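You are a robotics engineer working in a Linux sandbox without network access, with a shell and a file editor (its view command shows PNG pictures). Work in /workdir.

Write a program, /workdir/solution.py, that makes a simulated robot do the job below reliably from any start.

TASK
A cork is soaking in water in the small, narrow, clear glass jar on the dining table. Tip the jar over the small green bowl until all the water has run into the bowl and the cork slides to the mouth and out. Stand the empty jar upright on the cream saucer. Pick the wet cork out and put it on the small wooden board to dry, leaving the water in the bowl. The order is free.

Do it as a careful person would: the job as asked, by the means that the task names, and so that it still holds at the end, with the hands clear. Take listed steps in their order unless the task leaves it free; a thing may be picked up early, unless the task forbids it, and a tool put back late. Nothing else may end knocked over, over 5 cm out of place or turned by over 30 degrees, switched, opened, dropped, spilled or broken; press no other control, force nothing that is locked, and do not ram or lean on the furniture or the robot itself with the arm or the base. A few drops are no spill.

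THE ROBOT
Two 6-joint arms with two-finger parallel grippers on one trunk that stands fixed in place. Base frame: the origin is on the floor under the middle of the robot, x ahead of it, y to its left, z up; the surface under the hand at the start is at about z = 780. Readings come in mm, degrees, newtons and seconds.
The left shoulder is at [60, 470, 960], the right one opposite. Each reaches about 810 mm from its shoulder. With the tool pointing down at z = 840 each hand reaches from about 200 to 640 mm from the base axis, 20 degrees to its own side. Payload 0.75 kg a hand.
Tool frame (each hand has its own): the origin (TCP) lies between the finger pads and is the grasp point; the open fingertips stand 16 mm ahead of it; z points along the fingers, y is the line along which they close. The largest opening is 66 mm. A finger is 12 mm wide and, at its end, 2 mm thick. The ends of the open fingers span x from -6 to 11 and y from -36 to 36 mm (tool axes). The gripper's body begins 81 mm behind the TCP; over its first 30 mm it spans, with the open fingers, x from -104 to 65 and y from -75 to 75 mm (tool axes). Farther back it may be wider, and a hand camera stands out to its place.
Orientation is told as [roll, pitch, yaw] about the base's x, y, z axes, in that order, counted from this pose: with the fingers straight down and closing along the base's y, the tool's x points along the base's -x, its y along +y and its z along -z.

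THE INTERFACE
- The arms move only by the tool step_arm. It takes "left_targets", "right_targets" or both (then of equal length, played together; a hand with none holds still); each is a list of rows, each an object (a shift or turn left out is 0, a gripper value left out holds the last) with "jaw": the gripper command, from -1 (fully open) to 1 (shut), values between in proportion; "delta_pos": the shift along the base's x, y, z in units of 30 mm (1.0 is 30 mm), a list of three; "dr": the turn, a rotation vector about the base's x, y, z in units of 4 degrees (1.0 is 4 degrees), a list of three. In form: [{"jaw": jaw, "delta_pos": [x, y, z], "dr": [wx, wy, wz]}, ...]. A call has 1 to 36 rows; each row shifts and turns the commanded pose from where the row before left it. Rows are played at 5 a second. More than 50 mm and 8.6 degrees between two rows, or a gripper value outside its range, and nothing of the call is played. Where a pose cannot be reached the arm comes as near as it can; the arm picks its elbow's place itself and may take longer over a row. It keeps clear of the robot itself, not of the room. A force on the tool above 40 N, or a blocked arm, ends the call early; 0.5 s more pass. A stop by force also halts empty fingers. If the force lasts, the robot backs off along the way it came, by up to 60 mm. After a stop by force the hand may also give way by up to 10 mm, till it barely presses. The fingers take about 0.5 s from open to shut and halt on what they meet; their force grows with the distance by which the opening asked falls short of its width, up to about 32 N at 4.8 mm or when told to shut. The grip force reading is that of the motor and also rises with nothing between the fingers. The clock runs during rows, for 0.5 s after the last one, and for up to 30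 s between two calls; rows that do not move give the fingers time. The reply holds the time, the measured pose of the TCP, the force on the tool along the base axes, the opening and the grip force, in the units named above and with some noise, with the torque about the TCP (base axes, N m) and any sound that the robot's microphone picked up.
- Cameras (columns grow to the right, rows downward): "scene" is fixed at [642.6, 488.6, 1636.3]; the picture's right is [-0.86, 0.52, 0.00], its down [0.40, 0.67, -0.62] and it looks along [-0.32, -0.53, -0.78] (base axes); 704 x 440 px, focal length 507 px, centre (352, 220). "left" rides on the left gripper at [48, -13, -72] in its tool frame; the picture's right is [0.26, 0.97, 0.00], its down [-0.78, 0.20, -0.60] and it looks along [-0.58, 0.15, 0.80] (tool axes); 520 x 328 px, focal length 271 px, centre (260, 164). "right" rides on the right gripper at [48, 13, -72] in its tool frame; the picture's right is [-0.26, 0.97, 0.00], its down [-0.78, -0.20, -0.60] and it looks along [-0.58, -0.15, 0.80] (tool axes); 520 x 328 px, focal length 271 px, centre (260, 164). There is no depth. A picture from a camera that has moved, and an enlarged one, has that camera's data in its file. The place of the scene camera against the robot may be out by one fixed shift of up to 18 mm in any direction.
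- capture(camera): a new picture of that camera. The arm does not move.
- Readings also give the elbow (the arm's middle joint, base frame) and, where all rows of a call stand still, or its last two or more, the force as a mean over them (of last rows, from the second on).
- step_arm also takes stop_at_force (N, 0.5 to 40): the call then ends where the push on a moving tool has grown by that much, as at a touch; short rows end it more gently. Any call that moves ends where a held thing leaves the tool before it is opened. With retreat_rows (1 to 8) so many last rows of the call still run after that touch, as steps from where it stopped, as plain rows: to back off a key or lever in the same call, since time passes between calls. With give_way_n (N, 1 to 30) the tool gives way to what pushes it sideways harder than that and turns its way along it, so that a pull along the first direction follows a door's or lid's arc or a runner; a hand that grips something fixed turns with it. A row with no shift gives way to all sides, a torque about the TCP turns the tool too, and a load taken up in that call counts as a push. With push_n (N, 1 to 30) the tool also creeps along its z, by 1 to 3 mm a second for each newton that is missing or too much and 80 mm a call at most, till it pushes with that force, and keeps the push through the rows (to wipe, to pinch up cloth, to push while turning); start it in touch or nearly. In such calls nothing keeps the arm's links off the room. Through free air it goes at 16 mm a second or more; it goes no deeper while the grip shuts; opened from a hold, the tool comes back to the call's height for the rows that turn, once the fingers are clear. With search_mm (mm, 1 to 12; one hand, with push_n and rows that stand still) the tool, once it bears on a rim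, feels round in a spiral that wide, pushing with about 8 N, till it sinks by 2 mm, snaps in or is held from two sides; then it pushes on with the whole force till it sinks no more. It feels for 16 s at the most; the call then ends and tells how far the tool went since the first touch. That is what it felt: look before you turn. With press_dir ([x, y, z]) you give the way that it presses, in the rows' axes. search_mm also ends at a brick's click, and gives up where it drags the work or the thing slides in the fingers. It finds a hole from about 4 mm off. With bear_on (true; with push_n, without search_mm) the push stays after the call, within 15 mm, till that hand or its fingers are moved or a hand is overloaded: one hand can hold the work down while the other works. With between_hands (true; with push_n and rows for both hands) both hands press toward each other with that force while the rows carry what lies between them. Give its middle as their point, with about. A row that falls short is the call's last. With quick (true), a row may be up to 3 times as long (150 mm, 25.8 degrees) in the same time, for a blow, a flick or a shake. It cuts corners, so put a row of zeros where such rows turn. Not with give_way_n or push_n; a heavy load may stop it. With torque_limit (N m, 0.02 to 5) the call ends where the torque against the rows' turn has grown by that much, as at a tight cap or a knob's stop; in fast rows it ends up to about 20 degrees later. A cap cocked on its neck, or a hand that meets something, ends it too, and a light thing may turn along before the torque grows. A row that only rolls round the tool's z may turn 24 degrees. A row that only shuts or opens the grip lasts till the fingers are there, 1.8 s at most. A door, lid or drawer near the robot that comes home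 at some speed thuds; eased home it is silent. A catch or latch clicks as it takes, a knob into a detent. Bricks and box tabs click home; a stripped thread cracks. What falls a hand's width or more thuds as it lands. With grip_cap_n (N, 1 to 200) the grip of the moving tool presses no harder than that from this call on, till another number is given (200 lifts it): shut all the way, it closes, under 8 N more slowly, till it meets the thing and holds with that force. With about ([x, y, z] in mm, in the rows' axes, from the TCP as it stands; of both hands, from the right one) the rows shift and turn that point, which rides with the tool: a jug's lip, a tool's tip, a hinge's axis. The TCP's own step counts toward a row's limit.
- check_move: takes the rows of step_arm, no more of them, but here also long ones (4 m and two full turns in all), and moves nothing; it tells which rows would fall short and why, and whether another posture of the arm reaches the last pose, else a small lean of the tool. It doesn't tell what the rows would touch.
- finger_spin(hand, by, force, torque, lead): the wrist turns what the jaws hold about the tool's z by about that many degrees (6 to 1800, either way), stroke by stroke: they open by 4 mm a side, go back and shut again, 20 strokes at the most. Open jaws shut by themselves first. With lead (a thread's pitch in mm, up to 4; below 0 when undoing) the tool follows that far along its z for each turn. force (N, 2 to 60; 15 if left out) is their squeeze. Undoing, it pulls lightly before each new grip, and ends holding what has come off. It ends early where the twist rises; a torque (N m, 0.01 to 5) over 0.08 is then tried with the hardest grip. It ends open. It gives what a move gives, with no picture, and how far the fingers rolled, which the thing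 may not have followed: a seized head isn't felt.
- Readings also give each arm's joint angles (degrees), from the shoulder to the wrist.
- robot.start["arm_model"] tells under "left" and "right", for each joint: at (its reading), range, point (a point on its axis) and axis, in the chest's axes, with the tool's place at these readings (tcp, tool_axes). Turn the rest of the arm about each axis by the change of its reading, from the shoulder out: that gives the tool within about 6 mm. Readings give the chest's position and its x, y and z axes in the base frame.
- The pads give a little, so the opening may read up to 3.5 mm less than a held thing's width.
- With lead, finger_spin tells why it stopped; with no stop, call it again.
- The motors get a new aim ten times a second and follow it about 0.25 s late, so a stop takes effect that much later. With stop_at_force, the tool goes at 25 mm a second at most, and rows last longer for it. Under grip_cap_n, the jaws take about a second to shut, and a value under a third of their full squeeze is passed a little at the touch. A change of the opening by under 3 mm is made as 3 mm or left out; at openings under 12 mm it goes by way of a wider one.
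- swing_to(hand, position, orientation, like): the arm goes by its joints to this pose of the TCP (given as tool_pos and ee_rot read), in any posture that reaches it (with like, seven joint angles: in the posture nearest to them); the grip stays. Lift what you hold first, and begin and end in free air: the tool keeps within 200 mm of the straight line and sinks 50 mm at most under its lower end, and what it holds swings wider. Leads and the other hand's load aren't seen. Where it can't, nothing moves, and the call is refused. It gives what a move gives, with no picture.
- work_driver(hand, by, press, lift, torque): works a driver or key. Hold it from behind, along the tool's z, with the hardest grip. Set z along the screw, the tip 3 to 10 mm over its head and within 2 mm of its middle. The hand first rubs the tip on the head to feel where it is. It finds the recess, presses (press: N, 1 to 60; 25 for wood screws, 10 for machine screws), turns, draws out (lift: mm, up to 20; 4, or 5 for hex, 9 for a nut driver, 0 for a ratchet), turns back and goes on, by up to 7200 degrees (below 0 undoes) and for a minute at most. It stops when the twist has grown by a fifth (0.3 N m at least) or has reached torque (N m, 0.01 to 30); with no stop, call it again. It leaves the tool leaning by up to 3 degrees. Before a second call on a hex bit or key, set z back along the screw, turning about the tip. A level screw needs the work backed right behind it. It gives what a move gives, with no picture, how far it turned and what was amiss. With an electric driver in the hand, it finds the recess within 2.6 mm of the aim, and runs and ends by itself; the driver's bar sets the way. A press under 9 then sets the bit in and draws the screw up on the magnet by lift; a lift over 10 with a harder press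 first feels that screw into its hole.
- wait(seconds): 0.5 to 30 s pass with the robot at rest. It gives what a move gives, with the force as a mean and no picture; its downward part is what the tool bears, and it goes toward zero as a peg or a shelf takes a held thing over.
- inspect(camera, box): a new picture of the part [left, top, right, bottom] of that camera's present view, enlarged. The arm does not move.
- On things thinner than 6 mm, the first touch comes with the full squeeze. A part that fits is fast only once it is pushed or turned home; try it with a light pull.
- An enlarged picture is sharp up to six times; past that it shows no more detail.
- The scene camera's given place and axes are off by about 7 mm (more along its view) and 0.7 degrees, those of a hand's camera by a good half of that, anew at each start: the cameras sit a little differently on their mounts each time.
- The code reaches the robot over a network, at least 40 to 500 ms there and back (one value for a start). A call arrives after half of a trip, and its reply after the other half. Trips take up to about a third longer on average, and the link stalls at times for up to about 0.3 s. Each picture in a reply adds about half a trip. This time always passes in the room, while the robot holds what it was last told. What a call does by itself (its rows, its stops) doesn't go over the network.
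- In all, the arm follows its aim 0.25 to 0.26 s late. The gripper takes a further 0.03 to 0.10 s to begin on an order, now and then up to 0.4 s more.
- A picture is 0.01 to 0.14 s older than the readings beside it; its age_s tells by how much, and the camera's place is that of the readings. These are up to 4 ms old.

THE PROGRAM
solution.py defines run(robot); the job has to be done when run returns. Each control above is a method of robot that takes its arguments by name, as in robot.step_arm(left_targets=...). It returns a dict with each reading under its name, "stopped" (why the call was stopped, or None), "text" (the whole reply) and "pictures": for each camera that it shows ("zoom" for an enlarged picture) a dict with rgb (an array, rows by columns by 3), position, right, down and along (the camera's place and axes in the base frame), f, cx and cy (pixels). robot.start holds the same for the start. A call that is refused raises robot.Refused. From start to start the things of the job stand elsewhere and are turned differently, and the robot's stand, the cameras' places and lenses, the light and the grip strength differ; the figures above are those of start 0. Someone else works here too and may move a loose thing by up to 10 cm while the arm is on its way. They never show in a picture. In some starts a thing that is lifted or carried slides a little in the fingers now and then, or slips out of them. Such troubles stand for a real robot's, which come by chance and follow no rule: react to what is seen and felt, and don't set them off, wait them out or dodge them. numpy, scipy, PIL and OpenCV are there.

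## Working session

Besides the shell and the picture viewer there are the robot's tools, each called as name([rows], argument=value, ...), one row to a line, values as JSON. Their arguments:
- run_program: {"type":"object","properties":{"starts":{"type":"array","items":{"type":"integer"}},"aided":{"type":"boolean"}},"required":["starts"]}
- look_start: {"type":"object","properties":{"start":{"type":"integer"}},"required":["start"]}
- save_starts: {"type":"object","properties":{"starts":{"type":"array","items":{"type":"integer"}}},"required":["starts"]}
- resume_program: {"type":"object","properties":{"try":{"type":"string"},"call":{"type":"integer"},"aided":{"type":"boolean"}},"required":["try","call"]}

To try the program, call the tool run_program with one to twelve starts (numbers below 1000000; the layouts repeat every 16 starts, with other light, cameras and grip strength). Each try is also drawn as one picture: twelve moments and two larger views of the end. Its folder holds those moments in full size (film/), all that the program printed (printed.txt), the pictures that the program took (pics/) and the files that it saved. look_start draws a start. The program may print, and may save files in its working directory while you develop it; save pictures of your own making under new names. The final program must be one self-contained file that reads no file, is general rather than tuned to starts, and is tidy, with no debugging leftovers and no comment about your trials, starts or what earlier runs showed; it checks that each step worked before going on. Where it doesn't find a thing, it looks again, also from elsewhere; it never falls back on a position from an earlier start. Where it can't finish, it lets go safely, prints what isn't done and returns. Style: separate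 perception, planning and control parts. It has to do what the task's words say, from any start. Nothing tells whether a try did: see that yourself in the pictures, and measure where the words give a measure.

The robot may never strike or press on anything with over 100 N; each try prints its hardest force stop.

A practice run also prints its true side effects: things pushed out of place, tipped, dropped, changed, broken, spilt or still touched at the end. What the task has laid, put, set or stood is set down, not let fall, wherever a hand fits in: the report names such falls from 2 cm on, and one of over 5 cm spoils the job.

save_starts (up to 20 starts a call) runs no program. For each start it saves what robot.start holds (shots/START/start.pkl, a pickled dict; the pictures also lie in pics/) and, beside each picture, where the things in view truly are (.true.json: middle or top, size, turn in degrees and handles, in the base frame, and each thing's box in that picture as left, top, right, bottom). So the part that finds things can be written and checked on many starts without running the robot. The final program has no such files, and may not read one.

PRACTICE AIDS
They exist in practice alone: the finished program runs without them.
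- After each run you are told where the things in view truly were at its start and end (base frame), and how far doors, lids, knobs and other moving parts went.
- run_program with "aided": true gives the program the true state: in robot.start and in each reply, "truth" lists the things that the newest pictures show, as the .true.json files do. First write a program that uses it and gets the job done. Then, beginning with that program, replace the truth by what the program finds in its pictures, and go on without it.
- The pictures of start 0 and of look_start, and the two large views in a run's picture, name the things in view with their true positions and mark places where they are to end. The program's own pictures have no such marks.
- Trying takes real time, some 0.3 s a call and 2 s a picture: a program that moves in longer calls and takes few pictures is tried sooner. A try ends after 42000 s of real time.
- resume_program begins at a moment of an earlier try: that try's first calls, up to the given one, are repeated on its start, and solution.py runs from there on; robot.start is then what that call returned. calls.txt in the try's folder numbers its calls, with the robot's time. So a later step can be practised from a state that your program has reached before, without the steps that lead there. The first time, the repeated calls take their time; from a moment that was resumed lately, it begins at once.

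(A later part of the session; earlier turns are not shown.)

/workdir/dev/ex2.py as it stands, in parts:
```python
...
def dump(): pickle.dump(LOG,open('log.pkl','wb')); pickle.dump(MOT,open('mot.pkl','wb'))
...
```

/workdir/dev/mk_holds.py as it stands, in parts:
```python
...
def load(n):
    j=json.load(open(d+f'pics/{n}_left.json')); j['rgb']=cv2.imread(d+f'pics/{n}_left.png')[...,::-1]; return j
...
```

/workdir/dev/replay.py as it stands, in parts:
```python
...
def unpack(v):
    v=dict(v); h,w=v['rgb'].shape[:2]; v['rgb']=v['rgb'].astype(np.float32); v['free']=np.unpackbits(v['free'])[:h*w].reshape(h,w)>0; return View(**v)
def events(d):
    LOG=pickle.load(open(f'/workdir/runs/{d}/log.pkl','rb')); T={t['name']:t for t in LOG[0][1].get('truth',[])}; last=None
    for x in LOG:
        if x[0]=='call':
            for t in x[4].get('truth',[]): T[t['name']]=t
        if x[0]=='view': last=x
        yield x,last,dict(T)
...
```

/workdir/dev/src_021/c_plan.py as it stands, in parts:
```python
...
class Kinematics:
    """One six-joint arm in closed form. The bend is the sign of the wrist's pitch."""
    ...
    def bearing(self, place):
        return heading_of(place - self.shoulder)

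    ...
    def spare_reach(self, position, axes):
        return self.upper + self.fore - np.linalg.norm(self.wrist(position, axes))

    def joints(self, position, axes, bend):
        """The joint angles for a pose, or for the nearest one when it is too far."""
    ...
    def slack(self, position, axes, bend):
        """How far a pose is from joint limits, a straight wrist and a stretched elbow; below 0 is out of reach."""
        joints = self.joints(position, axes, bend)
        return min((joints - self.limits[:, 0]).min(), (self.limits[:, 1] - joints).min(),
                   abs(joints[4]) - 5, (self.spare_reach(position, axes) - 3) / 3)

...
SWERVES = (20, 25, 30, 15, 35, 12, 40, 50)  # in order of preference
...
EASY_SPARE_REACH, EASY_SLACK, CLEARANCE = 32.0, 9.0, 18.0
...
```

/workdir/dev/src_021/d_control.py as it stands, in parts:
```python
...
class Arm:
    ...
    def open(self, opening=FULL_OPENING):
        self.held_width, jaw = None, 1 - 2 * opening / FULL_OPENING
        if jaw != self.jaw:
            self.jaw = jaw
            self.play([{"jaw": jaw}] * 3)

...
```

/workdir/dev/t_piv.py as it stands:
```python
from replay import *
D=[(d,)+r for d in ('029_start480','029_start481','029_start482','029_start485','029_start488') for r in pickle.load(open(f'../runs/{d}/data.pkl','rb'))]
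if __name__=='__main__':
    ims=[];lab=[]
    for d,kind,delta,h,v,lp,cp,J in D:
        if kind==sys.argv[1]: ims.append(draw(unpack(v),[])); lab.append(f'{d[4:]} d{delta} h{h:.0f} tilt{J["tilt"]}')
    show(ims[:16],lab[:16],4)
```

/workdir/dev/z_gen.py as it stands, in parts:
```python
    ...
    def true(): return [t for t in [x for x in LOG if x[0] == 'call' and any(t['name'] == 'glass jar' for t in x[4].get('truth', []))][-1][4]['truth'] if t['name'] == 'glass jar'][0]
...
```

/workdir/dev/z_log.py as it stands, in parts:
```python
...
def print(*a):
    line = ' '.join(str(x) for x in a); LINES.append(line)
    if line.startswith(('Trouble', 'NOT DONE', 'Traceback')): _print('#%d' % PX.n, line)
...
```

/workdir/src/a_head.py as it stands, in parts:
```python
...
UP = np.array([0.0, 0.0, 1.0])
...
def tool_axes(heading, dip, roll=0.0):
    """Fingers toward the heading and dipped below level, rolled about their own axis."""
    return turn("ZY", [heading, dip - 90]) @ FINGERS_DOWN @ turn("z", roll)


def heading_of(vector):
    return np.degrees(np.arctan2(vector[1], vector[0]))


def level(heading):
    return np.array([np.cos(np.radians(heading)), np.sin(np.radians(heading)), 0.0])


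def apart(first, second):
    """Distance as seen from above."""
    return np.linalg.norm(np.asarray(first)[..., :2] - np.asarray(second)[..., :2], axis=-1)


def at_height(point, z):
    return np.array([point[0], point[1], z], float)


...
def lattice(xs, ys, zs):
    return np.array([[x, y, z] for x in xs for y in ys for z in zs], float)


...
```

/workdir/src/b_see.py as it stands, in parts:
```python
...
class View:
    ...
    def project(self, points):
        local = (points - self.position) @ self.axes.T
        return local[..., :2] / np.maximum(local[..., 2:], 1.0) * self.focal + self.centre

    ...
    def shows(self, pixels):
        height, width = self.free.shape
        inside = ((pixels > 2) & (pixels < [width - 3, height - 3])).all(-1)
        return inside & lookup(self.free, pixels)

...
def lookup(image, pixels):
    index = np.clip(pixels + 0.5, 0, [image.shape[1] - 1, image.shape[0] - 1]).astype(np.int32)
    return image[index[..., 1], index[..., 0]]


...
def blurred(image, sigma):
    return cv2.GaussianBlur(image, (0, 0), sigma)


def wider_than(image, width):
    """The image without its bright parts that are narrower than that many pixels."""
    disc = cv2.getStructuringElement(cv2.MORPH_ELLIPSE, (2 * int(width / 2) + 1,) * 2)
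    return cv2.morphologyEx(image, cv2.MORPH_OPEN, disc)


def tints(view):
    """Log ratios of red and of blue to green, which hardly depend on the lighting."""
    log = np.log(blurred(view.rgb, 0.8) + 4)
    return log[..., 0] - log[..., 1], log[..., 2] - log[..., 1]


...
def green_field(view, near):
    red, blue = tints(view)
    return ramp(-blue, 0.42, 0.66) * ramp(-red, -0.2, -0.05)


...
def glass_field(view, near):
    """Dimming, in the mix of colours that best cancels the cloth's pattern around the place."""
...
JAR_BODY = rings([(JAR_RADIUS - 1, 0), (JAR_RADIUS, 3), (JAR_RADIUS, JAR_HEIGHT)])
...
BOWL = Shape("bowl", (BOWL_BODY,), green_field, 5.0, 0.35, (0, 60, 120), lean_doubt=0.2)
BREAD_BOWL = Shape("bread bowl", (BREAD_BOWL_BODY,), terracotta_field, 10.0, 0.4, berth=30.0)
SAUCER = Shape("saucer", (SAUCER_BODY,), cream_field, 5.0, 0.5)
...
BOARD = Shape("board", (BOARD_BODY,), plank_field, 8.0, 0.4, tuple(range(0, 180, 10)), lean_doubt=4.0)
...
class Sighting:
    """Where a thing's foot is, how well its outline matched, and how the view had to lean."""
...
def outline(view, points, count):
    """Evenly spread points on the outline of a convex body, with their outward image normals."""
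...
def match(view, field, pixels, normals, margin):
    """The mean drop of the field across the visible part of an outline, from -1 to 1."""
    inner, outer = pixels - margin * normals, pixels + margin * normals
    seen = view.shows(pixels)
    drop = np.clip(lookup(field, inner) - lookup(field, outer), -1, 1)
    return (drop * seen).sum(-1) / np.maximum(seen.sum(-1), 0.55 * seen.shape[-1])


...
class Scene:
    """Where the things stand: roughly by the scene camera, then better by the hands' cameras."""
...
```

View /workdir/dev/m1.png

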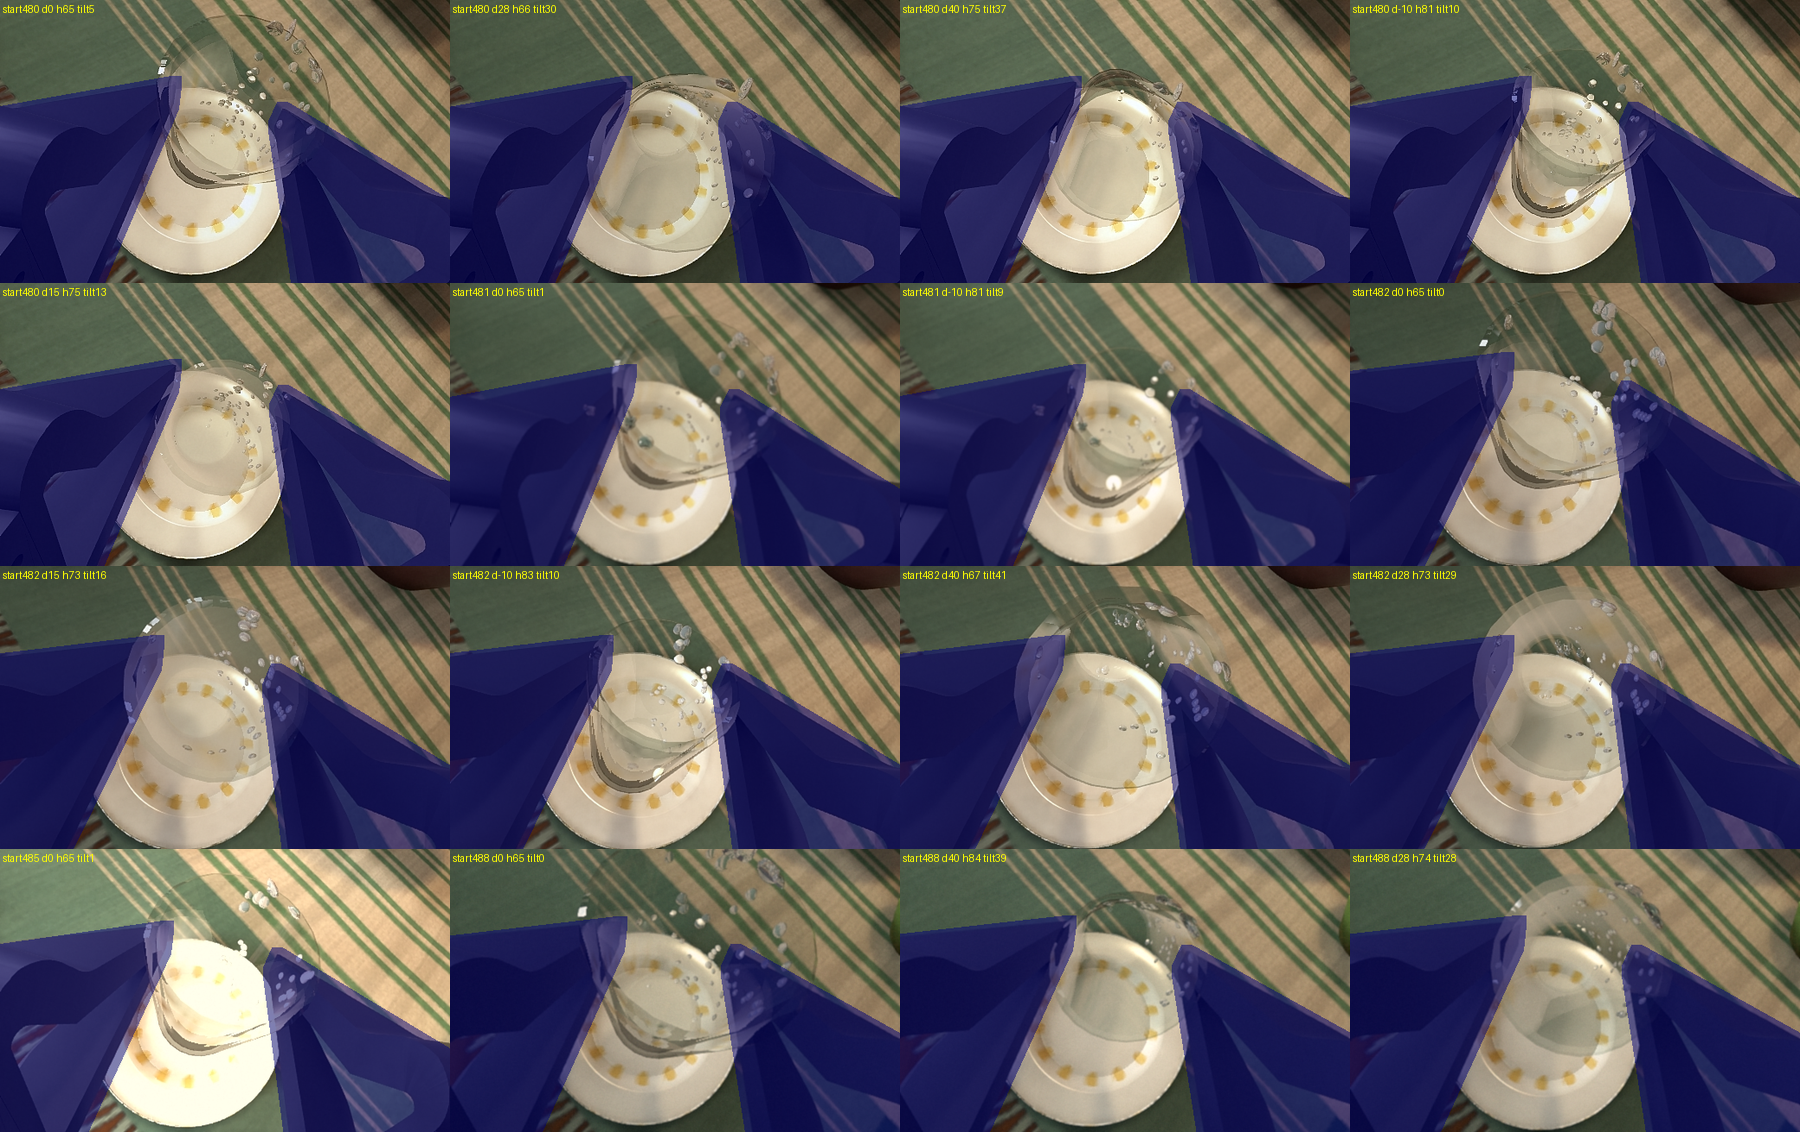

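View /workdir/dev/m0.png

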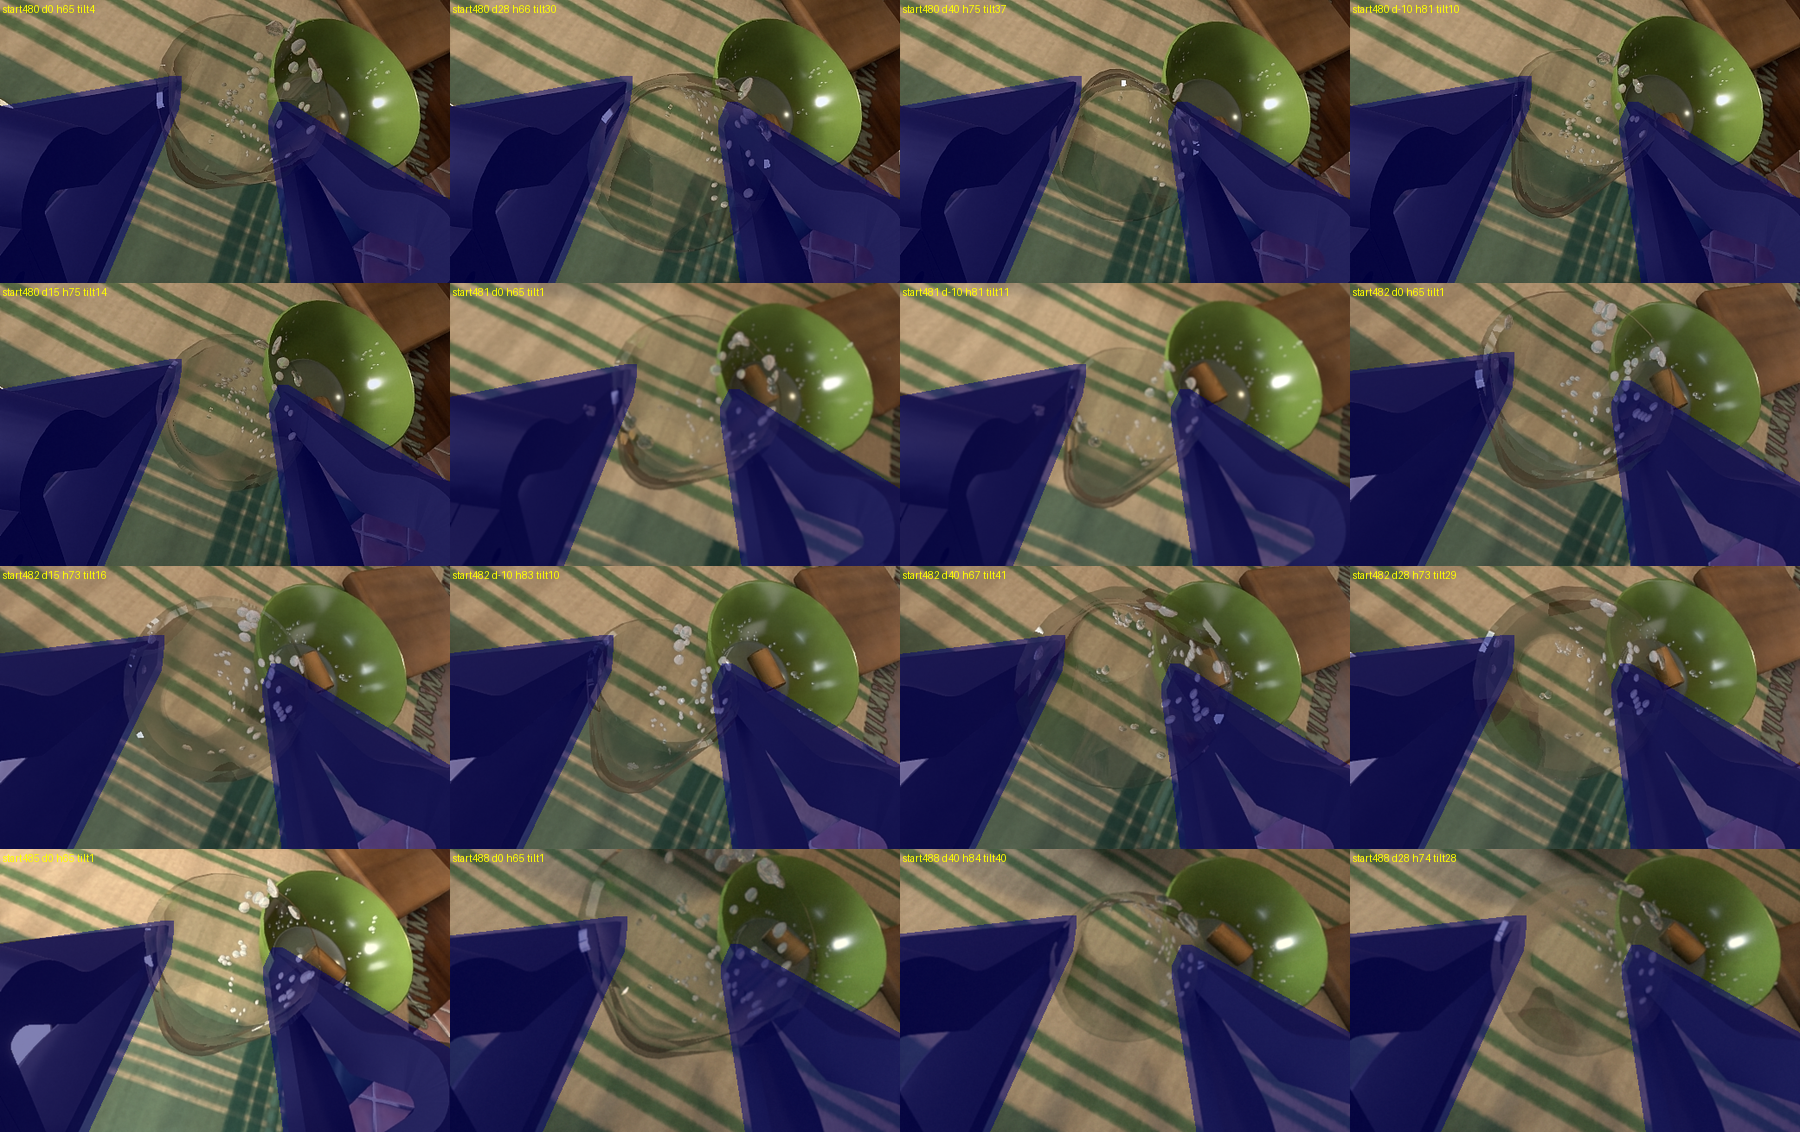

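```bash
cd /workdir/dev && cat > t_piv2.py <<'E'
from t_piv import *
def glints(v):
    b=np.log(blurred(v.rgb[...,2],.7)+10); g=(b-wider_than(b,9)>.2)&(tints(v)[1]>-0.15)
    return cv2.dilate(g.astype(np.uint8),np.ones((5,5),np.uint8))>0
DS=np.arange(-20,56,4.); HS=np.arange(54,94,2.); XS=np.arange(-8,9,2.); YS=np.arange(-2,3,2.)
def landscape(v,axes,margin):
    near=at_height(v.pivot,781); v=replace(v,free=v.free&(tints(v)[0]<.4)&(green_field(v,near)<.5)&~glints(v))
    f=blurred(glass_field(v,near).astype(np.float32),margin/3)
    out=np.zeros((len(DS),len(HS),len(XS),len(YS)))
    for i,dl in enumerate(DS):
        R=axes@tool_axes(0,35+dl,180).T; off=lattice(XS,YS,[0])@R.T
        for j,h in enumerate(HS):
            p,n=outline(v,(JAR_BODY-h*UP)@R.T+v.pivot,96)
            out[i,j]=match(v,f,v.project(p+off[:,None]),n,margin).reshape(len(XS),len(YS))
    return out
if __name__=='__main__':
  G={}
  for d,kind,delta,h,v,lp,cp,J in D:
    if kind!='side': G.setdefault((d,delta,h),{})[kind]=(unpack(v),lp[1])
  for margin in (3,5):
    print('margin',margin)
    for (d,delta,h),g in G.items():
        L={k:landscape(*g[k],margin) for k in g}; L['sum']=(L['own']+L['saucer'])/2; s=f'{d[9:]} d{delta:3d} h{h:.0f} '
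        for k,l in L.items():
            i=np.unravel_index(l.argmax(),l.shape); far=l[abs(DS-delta)>14].max()
            s+=f'| {k} d{DS[i[0]]:4.0f} h{HS[i[1]]:.0f} x{XS[i[2]]:3.0f} {l.max():.2f} (wrong {far:.2f}) '
        print(s)
E
time python t_piv2.py
```

```text
margin 3
480 d  0 h65 | own d   4 h64 x  4 0.70 (wrong 0.65) | saucer d   4 h66 x  6 0.67 (wrong 0.65) | sum d   4 h64 x  4 0.67 (wrong 0.64) 
480 d 28 h66 | own d  40 h62 x -4 0.74 (wrong 0.65) | saucer d  40 h58 x  0 0.53 (wrong 0.52) | sum d  28 h60 x -4 0.50 (wrong 0.48) 
480 d 40 h75 | own d  20 h80 x -6 0.84 (wrong 0.84) | saucer d  28 h76 x -4 0.67 (wrong 0.60) | sum d  28 h76 x -4 0.68 (wrong 0.67) 
480 d-10 h81 | own d  -8 h78 x  2 0.82 (wrong 0.50) | saucer d  -4 h72 x -4 0.69 (wrong 0.59) | sum d  -8 h88 x  2 0.70 (wrong 0.44) 
480 d 15 h75 | own d   8 h80 x -2 0.71 (wrong 0.63) | saucer d  12 h86 x -4 0.53 (wrong 0.52) | sum d   8 h82 x -4 0.46 (wrong 0.44) 
481 d  0 h65 | own d   0 h74 x  0 0.73 (wrong 0.63) | saucer d   0 h62 x -2 0.72 (wrong 0.68) | sum d   0 h62 x -2 0.72 (wrong 0.62) 
481 d-10 h81 | own d  -8 h80 x  0 0.87 (wrong 0.57) | saucer d  -8 h78 x -2 0.73 (wrong 0.52) | sum d  -8 h80 x  0 0.79 (wrong 0.47) 
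482 d  0 h65 | own d  44 h92 x -6 0.62 (wrong 0.62) | saucer d  44 h88 x -4 0.56 (wrong 0.56) | sum d   0 h64 x  0 0.57 (wrong 0.53) 
482 d 15 h73 | own d  12 h76 x -2 0.74 (wrong 0.72) | saucer d  44 h80 x -2 0.48 (wrong 0.48) | sum d  40 h80 x -2 0.54 (wrong 0.54) 
482 d-10 h83 | own d  -8 h82 x -2 0.82 (wrong 0.45) | saucer d  -8 h82 x -2 0.72 (wrong 0.59) | sum d  -8 h82 x -2 0.77 (wrong 0.40) 
482 d 40 h67 | own d  16 h66 x  0 0.69 (wrong 0.69) | saucer d  44 h66 x  8 0.46 (wrong 0.46) | sum d  52 h70 x  4 0.56 (wrong 0.50) 
482 d 28 h73 | own d  44 h70 x  8 0.67 (wrong 0.67) | saucer d  36 h88 x -6 0.61 (wrong 0.59) | sum d  16 h68 x  2 0.46 (wrong 0.46) 
485 d  0 h65 | own d   0 h64 x -2 0.88 (wrong 0.60) | saucer d   0 h74 x -2 0.64 (wrong 0.59) | sum d   0 h64 x -2 0.71 (wrong 0.53) 
488 d  0 h65 | own d  32 h90 x -6 0.58 (wrong 0.58) | saucer d  16 h90 x -4 0.67 (wrong 0.67) | sum d  36 h88 x -6 0.60 (wrong 0.60) 
488 d 40 h84 | own d   8 h84 x  2 0.57 (wrong 0.57) | saucer d  40 h84 x  4 0.66 (wrong 0.50) | sum d  40 h84 x  4 0.56 (wrong 0.51) 
488 d 28 h74 | own d  20 h74 x  2 0.44 (wrong 0.43) | saucer d  36 h88 x -4 0.40 (wrong 0.38) | sum d  24 h92 x -4 0.35 (wrong 0.33) 
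488 d-10 h82 | own d -12 h82 x  6 0.68 (wrong 0.40) | saucer d  -8 h80 x  2 0.68 (wrong 0.53) | sum d  -8 h78 x  0 0.65 (wrong 0.39) 
488 d 15 h79 | own d  40 h78 x  6 0.42 (wrong 0.42) | saucer d   8 h86 x  0 0.46 (wrong 0.44) | sum d   8 h88 x  0 0.37 (wrong 0.33) 
margin 5
480 d  0 h65 | own d   4 h62 x  4 0.88 (wrong 0.68) | saucer d   0 h68 x  8 0.76 (wrong 0.62) | sum d   4 h62 x  2 0.73 (wrong 0.61) 
480 d 28 h66 | own d  40 h64 x -6 0.77 (wrong 0.72) | saucer d  16 h60 x -8 0.47 (wrong 0.45) | sum d  44 h56 x  2 0.52 (wrong 0.52) 
480 d 40 h75 | own d  40 h80 x -8 0.86 (wrong 0.75) | saucer d  16 h78 x -6 0.59 (wrong 0.59) | sum d  20 h78 x -6 0.66 (wrong 0.66) 
480 d-10 h81 | own d -12 h78 x  4 0.81 (wrong 0.59) | saucer d -12 h78 x  4 0.74 (wrong 0.66) | sum d  -8 h86 x  0 0.72 (wrong 0.47) 
480 d 15 h75 | own d  40 h84 x -2 0.79 (wrong 0.79) | saucer d  48 h82 x -4 0.55 (wrong 0.55) | sum d  40 h82 x -2 0.52 (wrong 0.52) 
481 d  0 h65 | own d   0 h72 x  0 0.80 (wrong 0.72) | saucer d   0 h62 x -2 0.75 (wrong 0.71) | sum d  -4 h66 x  2 0.70 (wrong 0.64) 
481 d-10 h81 | own d -12 h80 x  2 0.89 (wrong 0.61) | saucer d  -8 h78 x -2 0.81 (wrong 0.59) | sum d -12 h82 x  2 0.82 (wrong 0.50) 
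482 d  0 h65 | own d   0 h84 x -2 0.76 (wrong 0.66) | saucer d   0 h64 x -2 0.67 (wrong 0.63) | sum d   0 h84 x -2 0.66 (wrong 0.60) 
482 d 15 h73 | own d  12 h76 x -2 0.81 (wrong 0.74) | saucer d  52 h80 x -4 0.50 (wrong 0.50) | sum d  36 h82 x -4 0.53 (wrong 0.53) 
482 d-10 h83 | own d -12 h84 x  2 0.82 (wrong 0.48) | saucer d -12 h86 x  2 0.74 (wrong 0.67) | sum d -12 h84 x  2 0.76 (wrong 0.44) 
482 d 40 h67 | own d  36 h66 x  6 0.83 (wrong 0.77) | saucer d  52 h68 x  6 0.53 (wrong 0.52) | sum d  52 h68 x  6 0.64 (wrong 0.55) 
482 d 28 h73 | own d  24 h70 x  4 0.77 (wrong 0.75) | saucer d  32 h86 x -4 0.73 (wrong 0.73) | sum d   8 h84 x -4 0.52 (wrong 0.52) 
485 d  0 h65 | own d   0 h64 x -2 0.92 (wrong 0.63) | saucer d   0 h66 x -2 0.72 (wrong 0.61) | sum d   0 h64 x -2 0.78 (wrong 0.61) 
488 d  0 h65 | own d   0 h58 x -2 0.72 (wrong 0.66) | saucer d   0 h54 x -4 0.79 (wrong 0.71) | sum d   0 h54 x -4 0.68 (wrong 0.66) 
488 d 40 h84 | own d  16 h88 x  4 0.60 (wrong 0.60) | saucer d  40 h82 x  4 0.67 (wrong 0.56) | sum d  36 h86 x  4 0.57 (wrong 0.54) 
488 d 28 h74 | own d   0 h60 x  2 0.57 (wrong 0.57) | saucer d   4 h90 x -4 0.53 (wrong 0.53) | sum d   4 h88 x -4 0.43 (wrong 0.43) 
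488 d-10 h82 | own d -12 h56 x  2 0.75 (wrong 0.50) | saucer d  -8 h78 x  0 0.84 (wrong 0.59) | sum d  -8 h90 x  0 0.72 (wrong 0.37) 
488 d 15 h79 | own d  36 h88 x -2 0.43 (wrong 0.43) | saucer d   8 h88 x  0 0.49 (wrong 0.49) | sum d   8 h92 x  0 0.44 (wrong 0.40) 
real	0m15.014s
user	0m14.768s
sys	0m0.432s
```

```bash
cd /workdir/dev && cat > mk_sholds.py <<'E'
from replay import *
OUT=[]
for d in sorted(os.listdir('../runs')):
    if int(d[:3])<15 or d[:3]=='029' or not os.path.exists(f'../runs/{d}/log.pkl'): continue
    pend=None; k=0
    for x,last,T in events(d):
        if x[0]=='find' and x[2]=='SAUCER' and x[3] is None and last[2]=='left' and last[6] and 'glass jar' in T and k<3:
            J=T['glass jar']; p,A=last[4]; off=np.array(J['centre'])-p; k+=1
            if k in(1,3): OUT.append((d,last[1],last[3],last[4],J['tilt'],off@level(heading_of(A[:,2])),47.5-off[2]))
for d in ('029_start480','029_start481','029_start482','029_start485','029_start488'):
    for kind,delta,h,v,lp,cp,J in pickle.load(open(f'../runs/{d}/data.pkl','rb')):
        if kind=='saucer': OUT.append((d,0,v,lp,J['tilt']*(-1 if delta<0 else 1),0,h))
pickle.dump(OUT,open('/tmp/sholds.pkl','wb')); print(len(OUT),np.bincount([abs(o[4]) for o in OUT]))
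E
python mk_sholds.py; cat > t_piv3.py <<'E'
from replay import *
H=pickle.load(open('/tmp/sholds.pkl','rb'))
DS=np.arange(-16,57,4.); HS=np.arange(56,93,4.); OFF=lattice(np.arange(-8,9,2.),[-2,0,2],[0])
def landscape(v,axes,m=2.5,full=.25,bias=.4):
    f=-np.log(blurred(v.rgb[...,0],1.0)+5)/full
    out=np.zeros((len(DS),len(HS)))
    for i,dl in enumerate(DS):
        R=axes@tool_axes(0,35+dl,180).T; off=OFF@R.T
        for j,h in enumerate(HS):
            p,n=outline(v,(JAR_BODY-h*UP)@R.T+v.pivot,96); low=(p-v.pivot)@R[:,2]+h<60
            if not low.any(): continue
            px=v.project(p[low]+off[:,None]); n=n[low]
            mid=lookup(f,px-m*n); ridge=np.minimum(mid-lookup(f,px+m*n),mid-lookup(f,px-4*m*n))
            out[i,j]=((np.clip(ridge,-1,1)-bias)*v.shows(px)).sum(-1).max()
    return out
if __name__=='__main__':
    for d,n,v,pose,tilt,fwd,h in H:
        l=landscape(unpack(v),pose[1]); i=np.unravel_index(l.argmax(),l.shape)
        if d[:3]=='029' or tilt>5 or DS[i[0]]>8 or l.max()<4: print(f'{d} #{n} tilt{tilt:3d} fwd{fwd:3.0f} h{h:.0f} -> d{DS[i[0]]:4.0f} h{HS[i[1]]:.0f} low {l[DS<14].max():.1f} high {l[DS>18].max():.1f}')
E
time python t_piv3.py
```

```text
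126 [13 46 10 10 11  2  3  3  6  4  3  4  1  2  1  0  1  0  0  0  0  0  0  0  0  0  0  0  1  1  1  0  0  0  0  0  0  1  0  1  0  1]
015_start201 #20 tilt  1 fwd -1 h70 -> d   8 h92 low 3.7 high 1.5
015_start401 #21 tilt  1 fwd -4 h68 -> d   0 h56 low 3.1 high 0.0
015_start401 #25 tilt  0 fwd -5 h68 -> d   0 h76 low 2.8 high 0.0
015_start404 #22 tilt  4 fwd  2 h68 -> d   4 h80 low 1.0 high 0.0
015_start404 #27 tilt  4 fwd  1 h69 -> d   4 h80 low 1.4 high 0.0
015_start408 #22 tilt  6 fwd  5 h68 -> d   4 h64 low 2.5 high 0.0
015_start408 #26 tilt  6 fwd  5 h68 -> d   4 h68 low 1.9 high 0.0
015_start409 #21 tilt 13 fwd  5 h67 -> d   8 h56 low 0.0 high 0.0
015_start409 #25 tilt 11 fwd  4 h67 -> d   8 h56 low 0.0 high 0.0
015_start411 #34 tilt  4 fwd  4 h69 -> d   4 h60 low 1.6 high 0.0
015_start411 #38 tilt  3 fwd  6 h68 -> d   4 h60 low 1.8 high 0.0
016_start416 #21 tilt 11 fwd  6 h65 -> d   4 h56 low 0.0 high 0.0
016_start416 #25 tilt 11 fwd  7 h65 -> d   4 h56 low 0.0 high 0.0
016_start424 #22 tilt  1 fwd -2 h62 -> d   0 h76 low 2.8 high 0.0
016_start424 #26 tilt  1 fwd -3 h62 -> d   0 h72 low 2.0 high 0.0
016_start427 #20 tilt  7 fwd  6 h73 -> d   8 h72 low 1.2 high 0.0
016_start427 #24 tilt  8 fwd  6 h74 -> d   8 h72 low 1.4 high 0.0
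017_start416 #44 tilt  1 fwd  7 h63 -> d   0 h92 low 3.9 high 0.0
017_start423 #53 tilt  1 fwd-14 h57 -> d   4 h56 low 2.4 high 0.0
017_start430 #26 tilt  1 fwd -3 h89 -> d   4 h72 low 1.2 high 0.0
017_start430 #30 tilt  1 fwd -3 h89 -> d   0 h92 low 1.4 high 0.0
017_start431 #25 tilt  1 fwd  7 h88 -> d   0 h88 low 3.9 high 0.0
017_start431 #29 tilt  1 fwd  6 h88 -> d   4 h64 low 3.6 high 0.0
017_start432 #25 tilt  9 fwd 10 h100 -> d   8 h56 low 0.0 high 0.0
017_start432 #29 tilt  9 fwd  9 h100 -> d   8 h56 low 0.0 high 0.0
017_start435 #46 tilt  4 fwd  9 h61 -> d   4 h56 low 0.0 high 0.0
017_start435 #50 tilt  3 fwd  8 h61 -> d   4 h56 low 0.0 high 0.0
018_start439 #45 tilt  8 fwd -8 h67 -> d   4 h88 low 2.4 high 0.0
018_start439 #50 tilt  7 fwd -7 h68 -> d   4 h88 low 2.7 high 0.0
018_start440 #44 tilt 12 fwd  8 h69 -> d   4 h92 low 0.0 high 0.0
018_start440 #48 tilt 11 fwd  8 h69 -> d   8 h56 low 0.0 high 0.0
018_start444 #29 tilt  1 fwd -3 h60 -> d   4 h92 low 0.9 high 0.0
018_start444 #34 tilt  1 fwd -2 h59 -> d   4 h92 low 0.7 high 0.0
018_start446 #24 tilt  1 fwd  3 h66 -> d   4 h56 low 0.0 high 0.0
018_start446 #29 tilt  1 fwd  3 h65 -> d   4 h56 low 0.0 high 0.0
018_start447 #22 tilt  8 fwd  1 h62 -> d  36 h60 low 0.0 high 0.1
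018_start447 #26 tilt  9 fwd  1 h62 -> d   8 h56 low 0.0 high 0.0
020_start450 #59 tilt  8 fwd  4 h71 -> d   4 h88 low 5.2 high 0.0
020_start450 #64 tilt  7 fwd  3 h72 -> d   4 h72 low 5.3 high 0.0
020_start451 #26 tilt  4 fwd  1 h67 -> d   4 h56 low 3.9 high 0.0
020_start457 #23 tilt  6 fwd  4 h71 -> d   4 h92 low 4.8 high 0.0
020_start460 #30 tilt  1 fwd  1 h65 -> d   4 h56 low 2.9 high 0.0
020_start473 #23 tilt  3 fwd  2 h70 -> d   0 h88 low 0.4 high 0.0
020_start473 #27 tilt  2 fwd  1 h70 -> d   4 h56 low 0.0 high 0.0
020_start476 #24 tilt  8 fwd  1 h66 -> d   8 h56 low 0.0 high 0.0
020_start476 #28 tilt  8 fwd  1 h65 -> d   8 h56 low 0.0 high 0.0
029_start480 #0 tilt  5 fwd  0 h65 -> d   4 h64 low 3.6 high 0.0
029_start480 #0 tilt 30 fwd  0 h66 -> d  12 h56 low 0.0 high 0.0
029_start480 #0 tilt 37 fwd  0 h75 -> d  12 h56 low 0.0 high 0.0
029_start480 #0 tilt-10 fwd  0 h81 -> d   0 h92 low 11.7 high 0.0
029_start480 #0 tilt 13 fwd  0 h75 -> d  12 h56 low 0.0 high 0.0
029_start481 #0 tilt  1 fwd  0 h65 -> d   4 h68 low 6.6 high 0.0
029_start481 #0 tilt -9 fwd  0 h81 -> d  -4 h92 low 10.4 high 0.0
029_start482 #0 tilt  0 fwd  0 h65 -> d   0 h88 low 5.6 high 0.0
029_start482 #0 tilt 16 fwd  0 h73 -> d   8 h56 low 0.0 high 0.0
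029_start482 #0 tilt-10 fwd  0 h83 -> d  -4 h88 low 7.7 high 0.0
029_start482 #0 tilt 41 fwd  0 h67 -> d   8 h56 low 0.0 high 0.0
029_start482 #0 tilt 29 fwd  0 h73 -> d   8 h56 low 0.0 high 0.0
029_start485 #0 tilt  1 fwd  0 h65 -> d   4 h92 low 8.9 high 0.0
029_start488 #0 tilt  0 fwd  0 h65 -> d   4 h84 low 4.1 high 0.0
029_start488 #0 tilt 39 fwd  0 h84 -> d   8 h56 low 0.0 high 0.0
029_start488 #0 tilt 28 fwd  0 h74 -> d   8 h56 low 0.0 high 0.0
029_start488 #0 tilt-10 fwd  0 h82 -> d  -4 h76 low 5.6 high 0.0
029_start488 #0 tilt 14 fwd  0 h79 -> d   8 h56 low 0.0 high 0.0
real	0m8.925s
user	0m8.908s
sys	0m0.174s
```

```bash
cd /workdir/dev && cat > an_mid.py <<'E'
from an_far import *
np.set_printoptions(precision=0)
rolls=np.linspace(0,175,36)
def scene_of(n,err):
    st=pickle.load(open(f'../shots/{n}/start.pkl','rb')); TT=json.load(open(f'../shots/{n}/pics/000_scene.true.json'))['things']; T={t['name']:at_height(t['centre'],781) for t in TT}
    kin=Kinematics(st,'left'); b=T['bowl']+err*level(kin.bearing(T['bowl']))
    sc=Scene.__new__(Scene); sc.things={sh:Sighting(sh,sh.bodies[0],p) for sh,p in ((BOWL,b),(SAUCER,T['saucer']),(BOARD,T['wooden board']),(BREAD_BOWL,T['saucer']+[334,-254,0]+b-T['bowl']))}
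    return kin,sc
if __name__=='__main__':
  for n in range(16):
    kin,sc=scene_of(n,12); print('layout',n,'dist %.0f'%apart(sc[BOWL].place,kin.shoulder))
    for dips,most in ((([60,175],[35,6]),12),(([20,80,175],[35,22,6]),15),(([20,80,175],[35,14,6]),15)):
        def merit(sw):
            P=[pose(kin,sc,sw,r,dips,most) for r in rolls[::3]]; s=min(kin.slack(*p[:2],-1) for p in P)
            return s>0,min(s,EASY_SLACK)-max(p[0][2] for p in P)//10
        sw=max(SWERVES,key=merit); P=[pose(kin,sc,sw,r,dips,most) for r in rolls]; t=np.array([p[2] for p in P]); lz=np.array([p[3][2] for p in P]); Q=np.array([kin.joints(*p[:2],-1) for p in P])
        print('   ',dips[1],'sw',sw,'spare %.0f'%min(kin.spare_reach(*p[:2]) for p in P),'slack %.0f'%min(kin.slack(*p[:2],-1) for p in P),'lipz@70,85,100,115,130',np.interp([70,85,100,115,130],t,lz),'off',np.interp([70,85,100,115,130],t,[np.linalg.norm(p[3][:2]) for p in P]),'q5',Q[:,4].min().round(),Q[:,4].max().round())
E
python an_mid.py
```

```text
layout 0 dist 651
    [35, 6] sw 20 spare 109 slack 11 lipz@70,85,100,115,130 [106.  97.  95.  93. 101.] off [16. 16. 16. 16. 16.] q5 -41.0 -16.0
    [35, 22, 6] sw 20 spare 118 slack 11 lipz@70,85,100,115,130 [106. 106. 104.  96. 103.] off [16. 16. 16. 16. 16.] q5 -41.0 -16.0
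    [35, 14, 6] sw 20 spare 122 slack 11 lipz@70,85,100,115,130 [120. 115. 113. 104. 105.] off [16. 16. 16. 16. 16.] q5 -41.0 -16.0
layout 1 dist 638
    [35, 6] sw 20 spare 122 slack 11 lipz@70,85,100,115,130 [106.  97.  95.  93. 101.] off [16. 16. 16. 16. 16.] q5 -43.0 -16.0
    [35, 22, 6] sw 20 spare 132 slack 12 lipz@70,85,100,115,130 [106. 106. 104.  96. 103.] off [16. 16. 16. 16. 16.] q5 -43.0 -17.0
    [35, 14, 6] sw 20 spare 136 slack 12 lipz@70,85,100,115,130 [120. 115. 113. 104. 105.] off [16. 16. 16. 16. 16.] q5 -43.0 -17.0
layout 2 dist 630
    [35, 6] sw 20 spare 130 slack 11 lipz@70,85,100,115,130 [106.  97.  95.  93. 101.] off [16. 16. 16. 16. 16.] q5 -44.0 -16.0
    [35, 22, 6] sw 20 spare 140 slack 12 lipz@70,85,100,115,130 [106. 106. 104.  96. 103.] off [16. 16. 16. 16. 16.] q5 -44.0 -17.0
    [35, 14, 6] sw 20 spare 144 slack 12 lipz@70,85,100,115,130 [120. 115. 113. 104. 105.] off [16. 16. 16. 16. 16.] q5 -44.0 -17.0
layout 3 dist 617
    [35, 6] sw 20 spare 143 slack 11 lipz@70,85,100,115,130 [106.  97.  95.  93. 101.] off [16. 16. 16. 16. 16.] q5 -46.0 -16.0
    [35, 22, 6] sw 20 spare 153 slack 12 lipz@70,85,100,115,130 [106. 106. 104.  96. 103.] off [16. 16. 16. 16. 16.] q5 -46.0 -17.0
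    [35, 14, 6] sw 20 spare 157 slack 12 lipz@70,85,100,115,130 [120. 115. 113. 104. 105.] off [16. 16. 16. 16. 16.] q5 -46.0 -17.0
layout 4 dist 648
    [35, 6] sw 20 spare 112 slack 11 lipz@70,85,100,115,130 [106.  97.  95.  93. 101.] off [16. 16. 16. 16. 16.] q5 -42.0 -16.0
    [35, 22, 6] sw 20 spare 122 slack 11 lipz@70,85,100,115,130 [106. 106. 104.  96. 103.] off [16. 16. 16. 16. 16.] q5 -42.0 -16.0
    [35, 14, 6] sw 20 spare 126 slack 11 lipz@70,85,100,115,130 [120. 115. 113. 104. 105.] off [16. 16. 16. 16. 16.] q5 -42.0 -16.0
layout 5 dist 623
    [35, 6] sw 20 spare 137 slack 11 lipz@70,85,100,115,130 [106.  97.  95.  93. 101.] off [16. 16. 16. 16. 16.] q5 -45.0 -16.0
    [35, 22, 6] sw 20 spare 147 slack 12 lipz@70,85,100,115,130 [106. 106. 104.  96. 103.] off [16. 16. 16. 16. 16.] q5 -45.0 -17.0
    [35, 14, 6] sw 20 spare 151 slack 12 lipz@70,85,100,115,130 [120. 115. 113. 104. 105.] off [16. 16. 16. 16. 16.] q5 -45.0 -17.0
layout 6 dist 665
    [35, 6] sw 20 spare 95 slack 11 lipz@70,85,100,115,130 [106.  97.  95.  93. 101.] off [16. 16. 16. 16. 16.] q5 -40.0 -16.0
    [35, 22, 6] sw 20 spare 105 slack 11 lipz@70,85,100,115,130 [106. 106. 104.  96. 103.] off [16. 16. 16. 16. 16.] q5 -40.0 -16.0
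    [35, 14, 6] sw 20 spare 109 slack 11 lipz@70,85,100,115,130 [120. 115. 113. 104. 105.] off [16. 16. 16. 16. 16.] q5 -40.0 -16.0
layout 7 dist 683
    [35, 6] sw 20 spare 77 slack 10 lipz@70,85,100,115,130 [106.  97.  95.  93. 101.] off [16. 16. 16. 16. 16.] q5 -37.0 -15.0
    [35, 22, 6] sw 20 spare 86 slack 10 lipz@70,85,100,115,130 [106. 106. 104.  96. 103.] off [16. 16. 16. 16. 16.] q5 -37.0 -15.0
    [35, 14, 6] sw 20 spare 91 slack 10 lipz@70,85,100,115,130 [120. 115. 113. 104. 105.] off [16. 16. 16. 16. 16.] q5 -37.0 -15.0
layout 8 dist 760
    [35, 6] sw 15 spare 7 slack 1 lipz@70,85,100,115,130 [162. 138. 113.  93. 101.] off [17. 16. 15. 13. 11.] q5 -33.0 -11.0
    [35, 22, 6] sw 20 spare 21 slack 6 lipz@70,85,100,115,130 [162. 138. 113.  96. 103.] off [20. 19. 18. 17. 13.] q5 -29.0 -17.0
    [35, 14, 6] sw 20 spare 28 slack 8 lipz@70,85,100,115,130 [162. 138. 114.  98. 105.] off [20. 19. 19. 17. 14.] q5 -29.0 -17.0
layout 9 dist 684
    [35, 6] sw 50 spare 32 slack 8 lipz@70,85,100,115,130 [116. 124. 109.  93. 101.] off [16. 16. 16. 16. 16.] q5 -63.0 -53.0
    [35, 22, 6] sw 50 spare 32 slack 8 lipz@70,85,100,115,130 [123. 121. 108.  96. 103.] off [16. 16. 16. 16. 16.] q5 -63.0 -53.0
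    [35, 14, 6] sw 50 spare 32 slack 8 lipz@70,85,100,115,130 [134. 119. 113. 104. 105.] off [16. 16. 16. 16. 16.] q5 -63.0 -53.0
layout 10 dist 648
    [35, 6] sw 20 spare 112 slack 11 lipz@70,85,100,115,130 [106.  97.  95.  93. 101.] off [16. 16. 16. 16. 16.] q5 -42.0 -16.0
    [35, 22, 6] sw 20 spare 122 slack 11 lipz@70,85,100,115,130 [106. 106. 104.  96. 103.] off [16. 16. 16. 16. 16.] q5 -42.0 -16.0
    [35, 14, 6] sw 20 spare 126 slack 11 lipz@70,85,100,115,130 [120. 115. 113. 104. 105.] off [16. 16. 16. 16. 16.] q5 -42.0 -16.0
layout 11 dist 713
    [35, 6] sw 20 spare 48 slack 10 lipz@70,85,100,115,130 [106.  97.  95.  93. 101.] off [16. 16. 16. 16. 16.] q5 -33.0 -15.0
    [35, 22, 6] sw 20 spare 57 slack 10 lipz@70,85,100,115,130 [106. 106. 104.  96. 103.] off [16. 16. 16. 16. 16.] q5 -33.0 -15.0
    [35, 14, 6] sw 20 spare 62 slack 10 lipz@70,85,100,115,130 [120. 115. 113. 104. 105.] off [16. 16. 16. 16. 16.] q5 -33.0 -15.0
layout 12 dist 756
    [35, 6] sw 15 spare 16 slack 4 lipz@70,85,100,115,130 [106.  97.  89.  93. 101.] off [17. 16. 15. 13. 11.] q5 -24.0 -11.0
    [35, 22, 6] sw 20 spare 28 slack 8 lipz@70,85,100,115,130 [106.  97.  93.  96. 103.] off [20. 19. 18. 17. 13.] q5 -29.0 -17.0
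    [35, 14, 6] sw 20 spare 32 slack 8 lipz@70,85,100,115,130 [111. 115. 103.  98. 105.] off [19. 18. 18. 16. 14.] q5 -29.0 -17.0
layout 13 dist 695
    [35, 6] sw 20 spare 65 slack 10 lipz@70,85,100,115,130 [106.  97.  95.  93. 101.] off [16. 16. 16. 16. 16.] q5 -36.0 -15.0
    [35, 22, 6] sw 20 spare 75 slack 10 lipz@70,85,100,115,130 [106. 106. 104.  96. 103.] off [16. 16. 16. 16. 16.] q5 -36.0 -15.0
    [35, 14, 6] sw 20 spare 79 slack 10 lipz@70,85,100,115,130 [120. 115. 113. 104. 105.] off [16. 16. 16. 16. 16.] q5 -36.0 -15.0
layout 14 dist 714
    [35, 6] sw 20 spare 46 slack 10 lipz@70,85,100,115,130 [106.  97.  95.  93. 101.] off [16. 16. 16. 16. 16.] q5 -33.0 -15.0
    [35, 22, 6] sw 20 spare 56 slack 10 lipz@70,85,100,115,130 [106. 106. 104.  96. 103.] off [16. 16. 16. 16. 16.] q5 -33.0 -15.0
    [35, 14, 6] sw 20 spare 60 slack 10 lipz@70,85,100,115,130 [120. 115. 113. 104. 105.] off [16. 16. 16. 16. 16.] q5 -33.0 -15.0
layout 15 dist 725
    [35, 6] sw 20 spare 35 slack 10 lipz@70,85,100,115,130 [106.  97.  95.  93. 101.] off [16. 16. 16. 16. 16.] q5 -32.0 -15.0
    [35, 22, 6] sw 20 spare 44 slack 10 lipz@70,85,100,115,130 [106. 106. 104.  96. 103.] off [16. 16. 16. 16. 16.] q5 -32.0 -15.0
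    [35, 14, 6] sw 20 spare 49 slack 10 lipz@70,85,100,115,130 [120. 115. 113. 104. 105.] off [16. 16. 16. 16. 16.] q5 -32.0 -15.0
```

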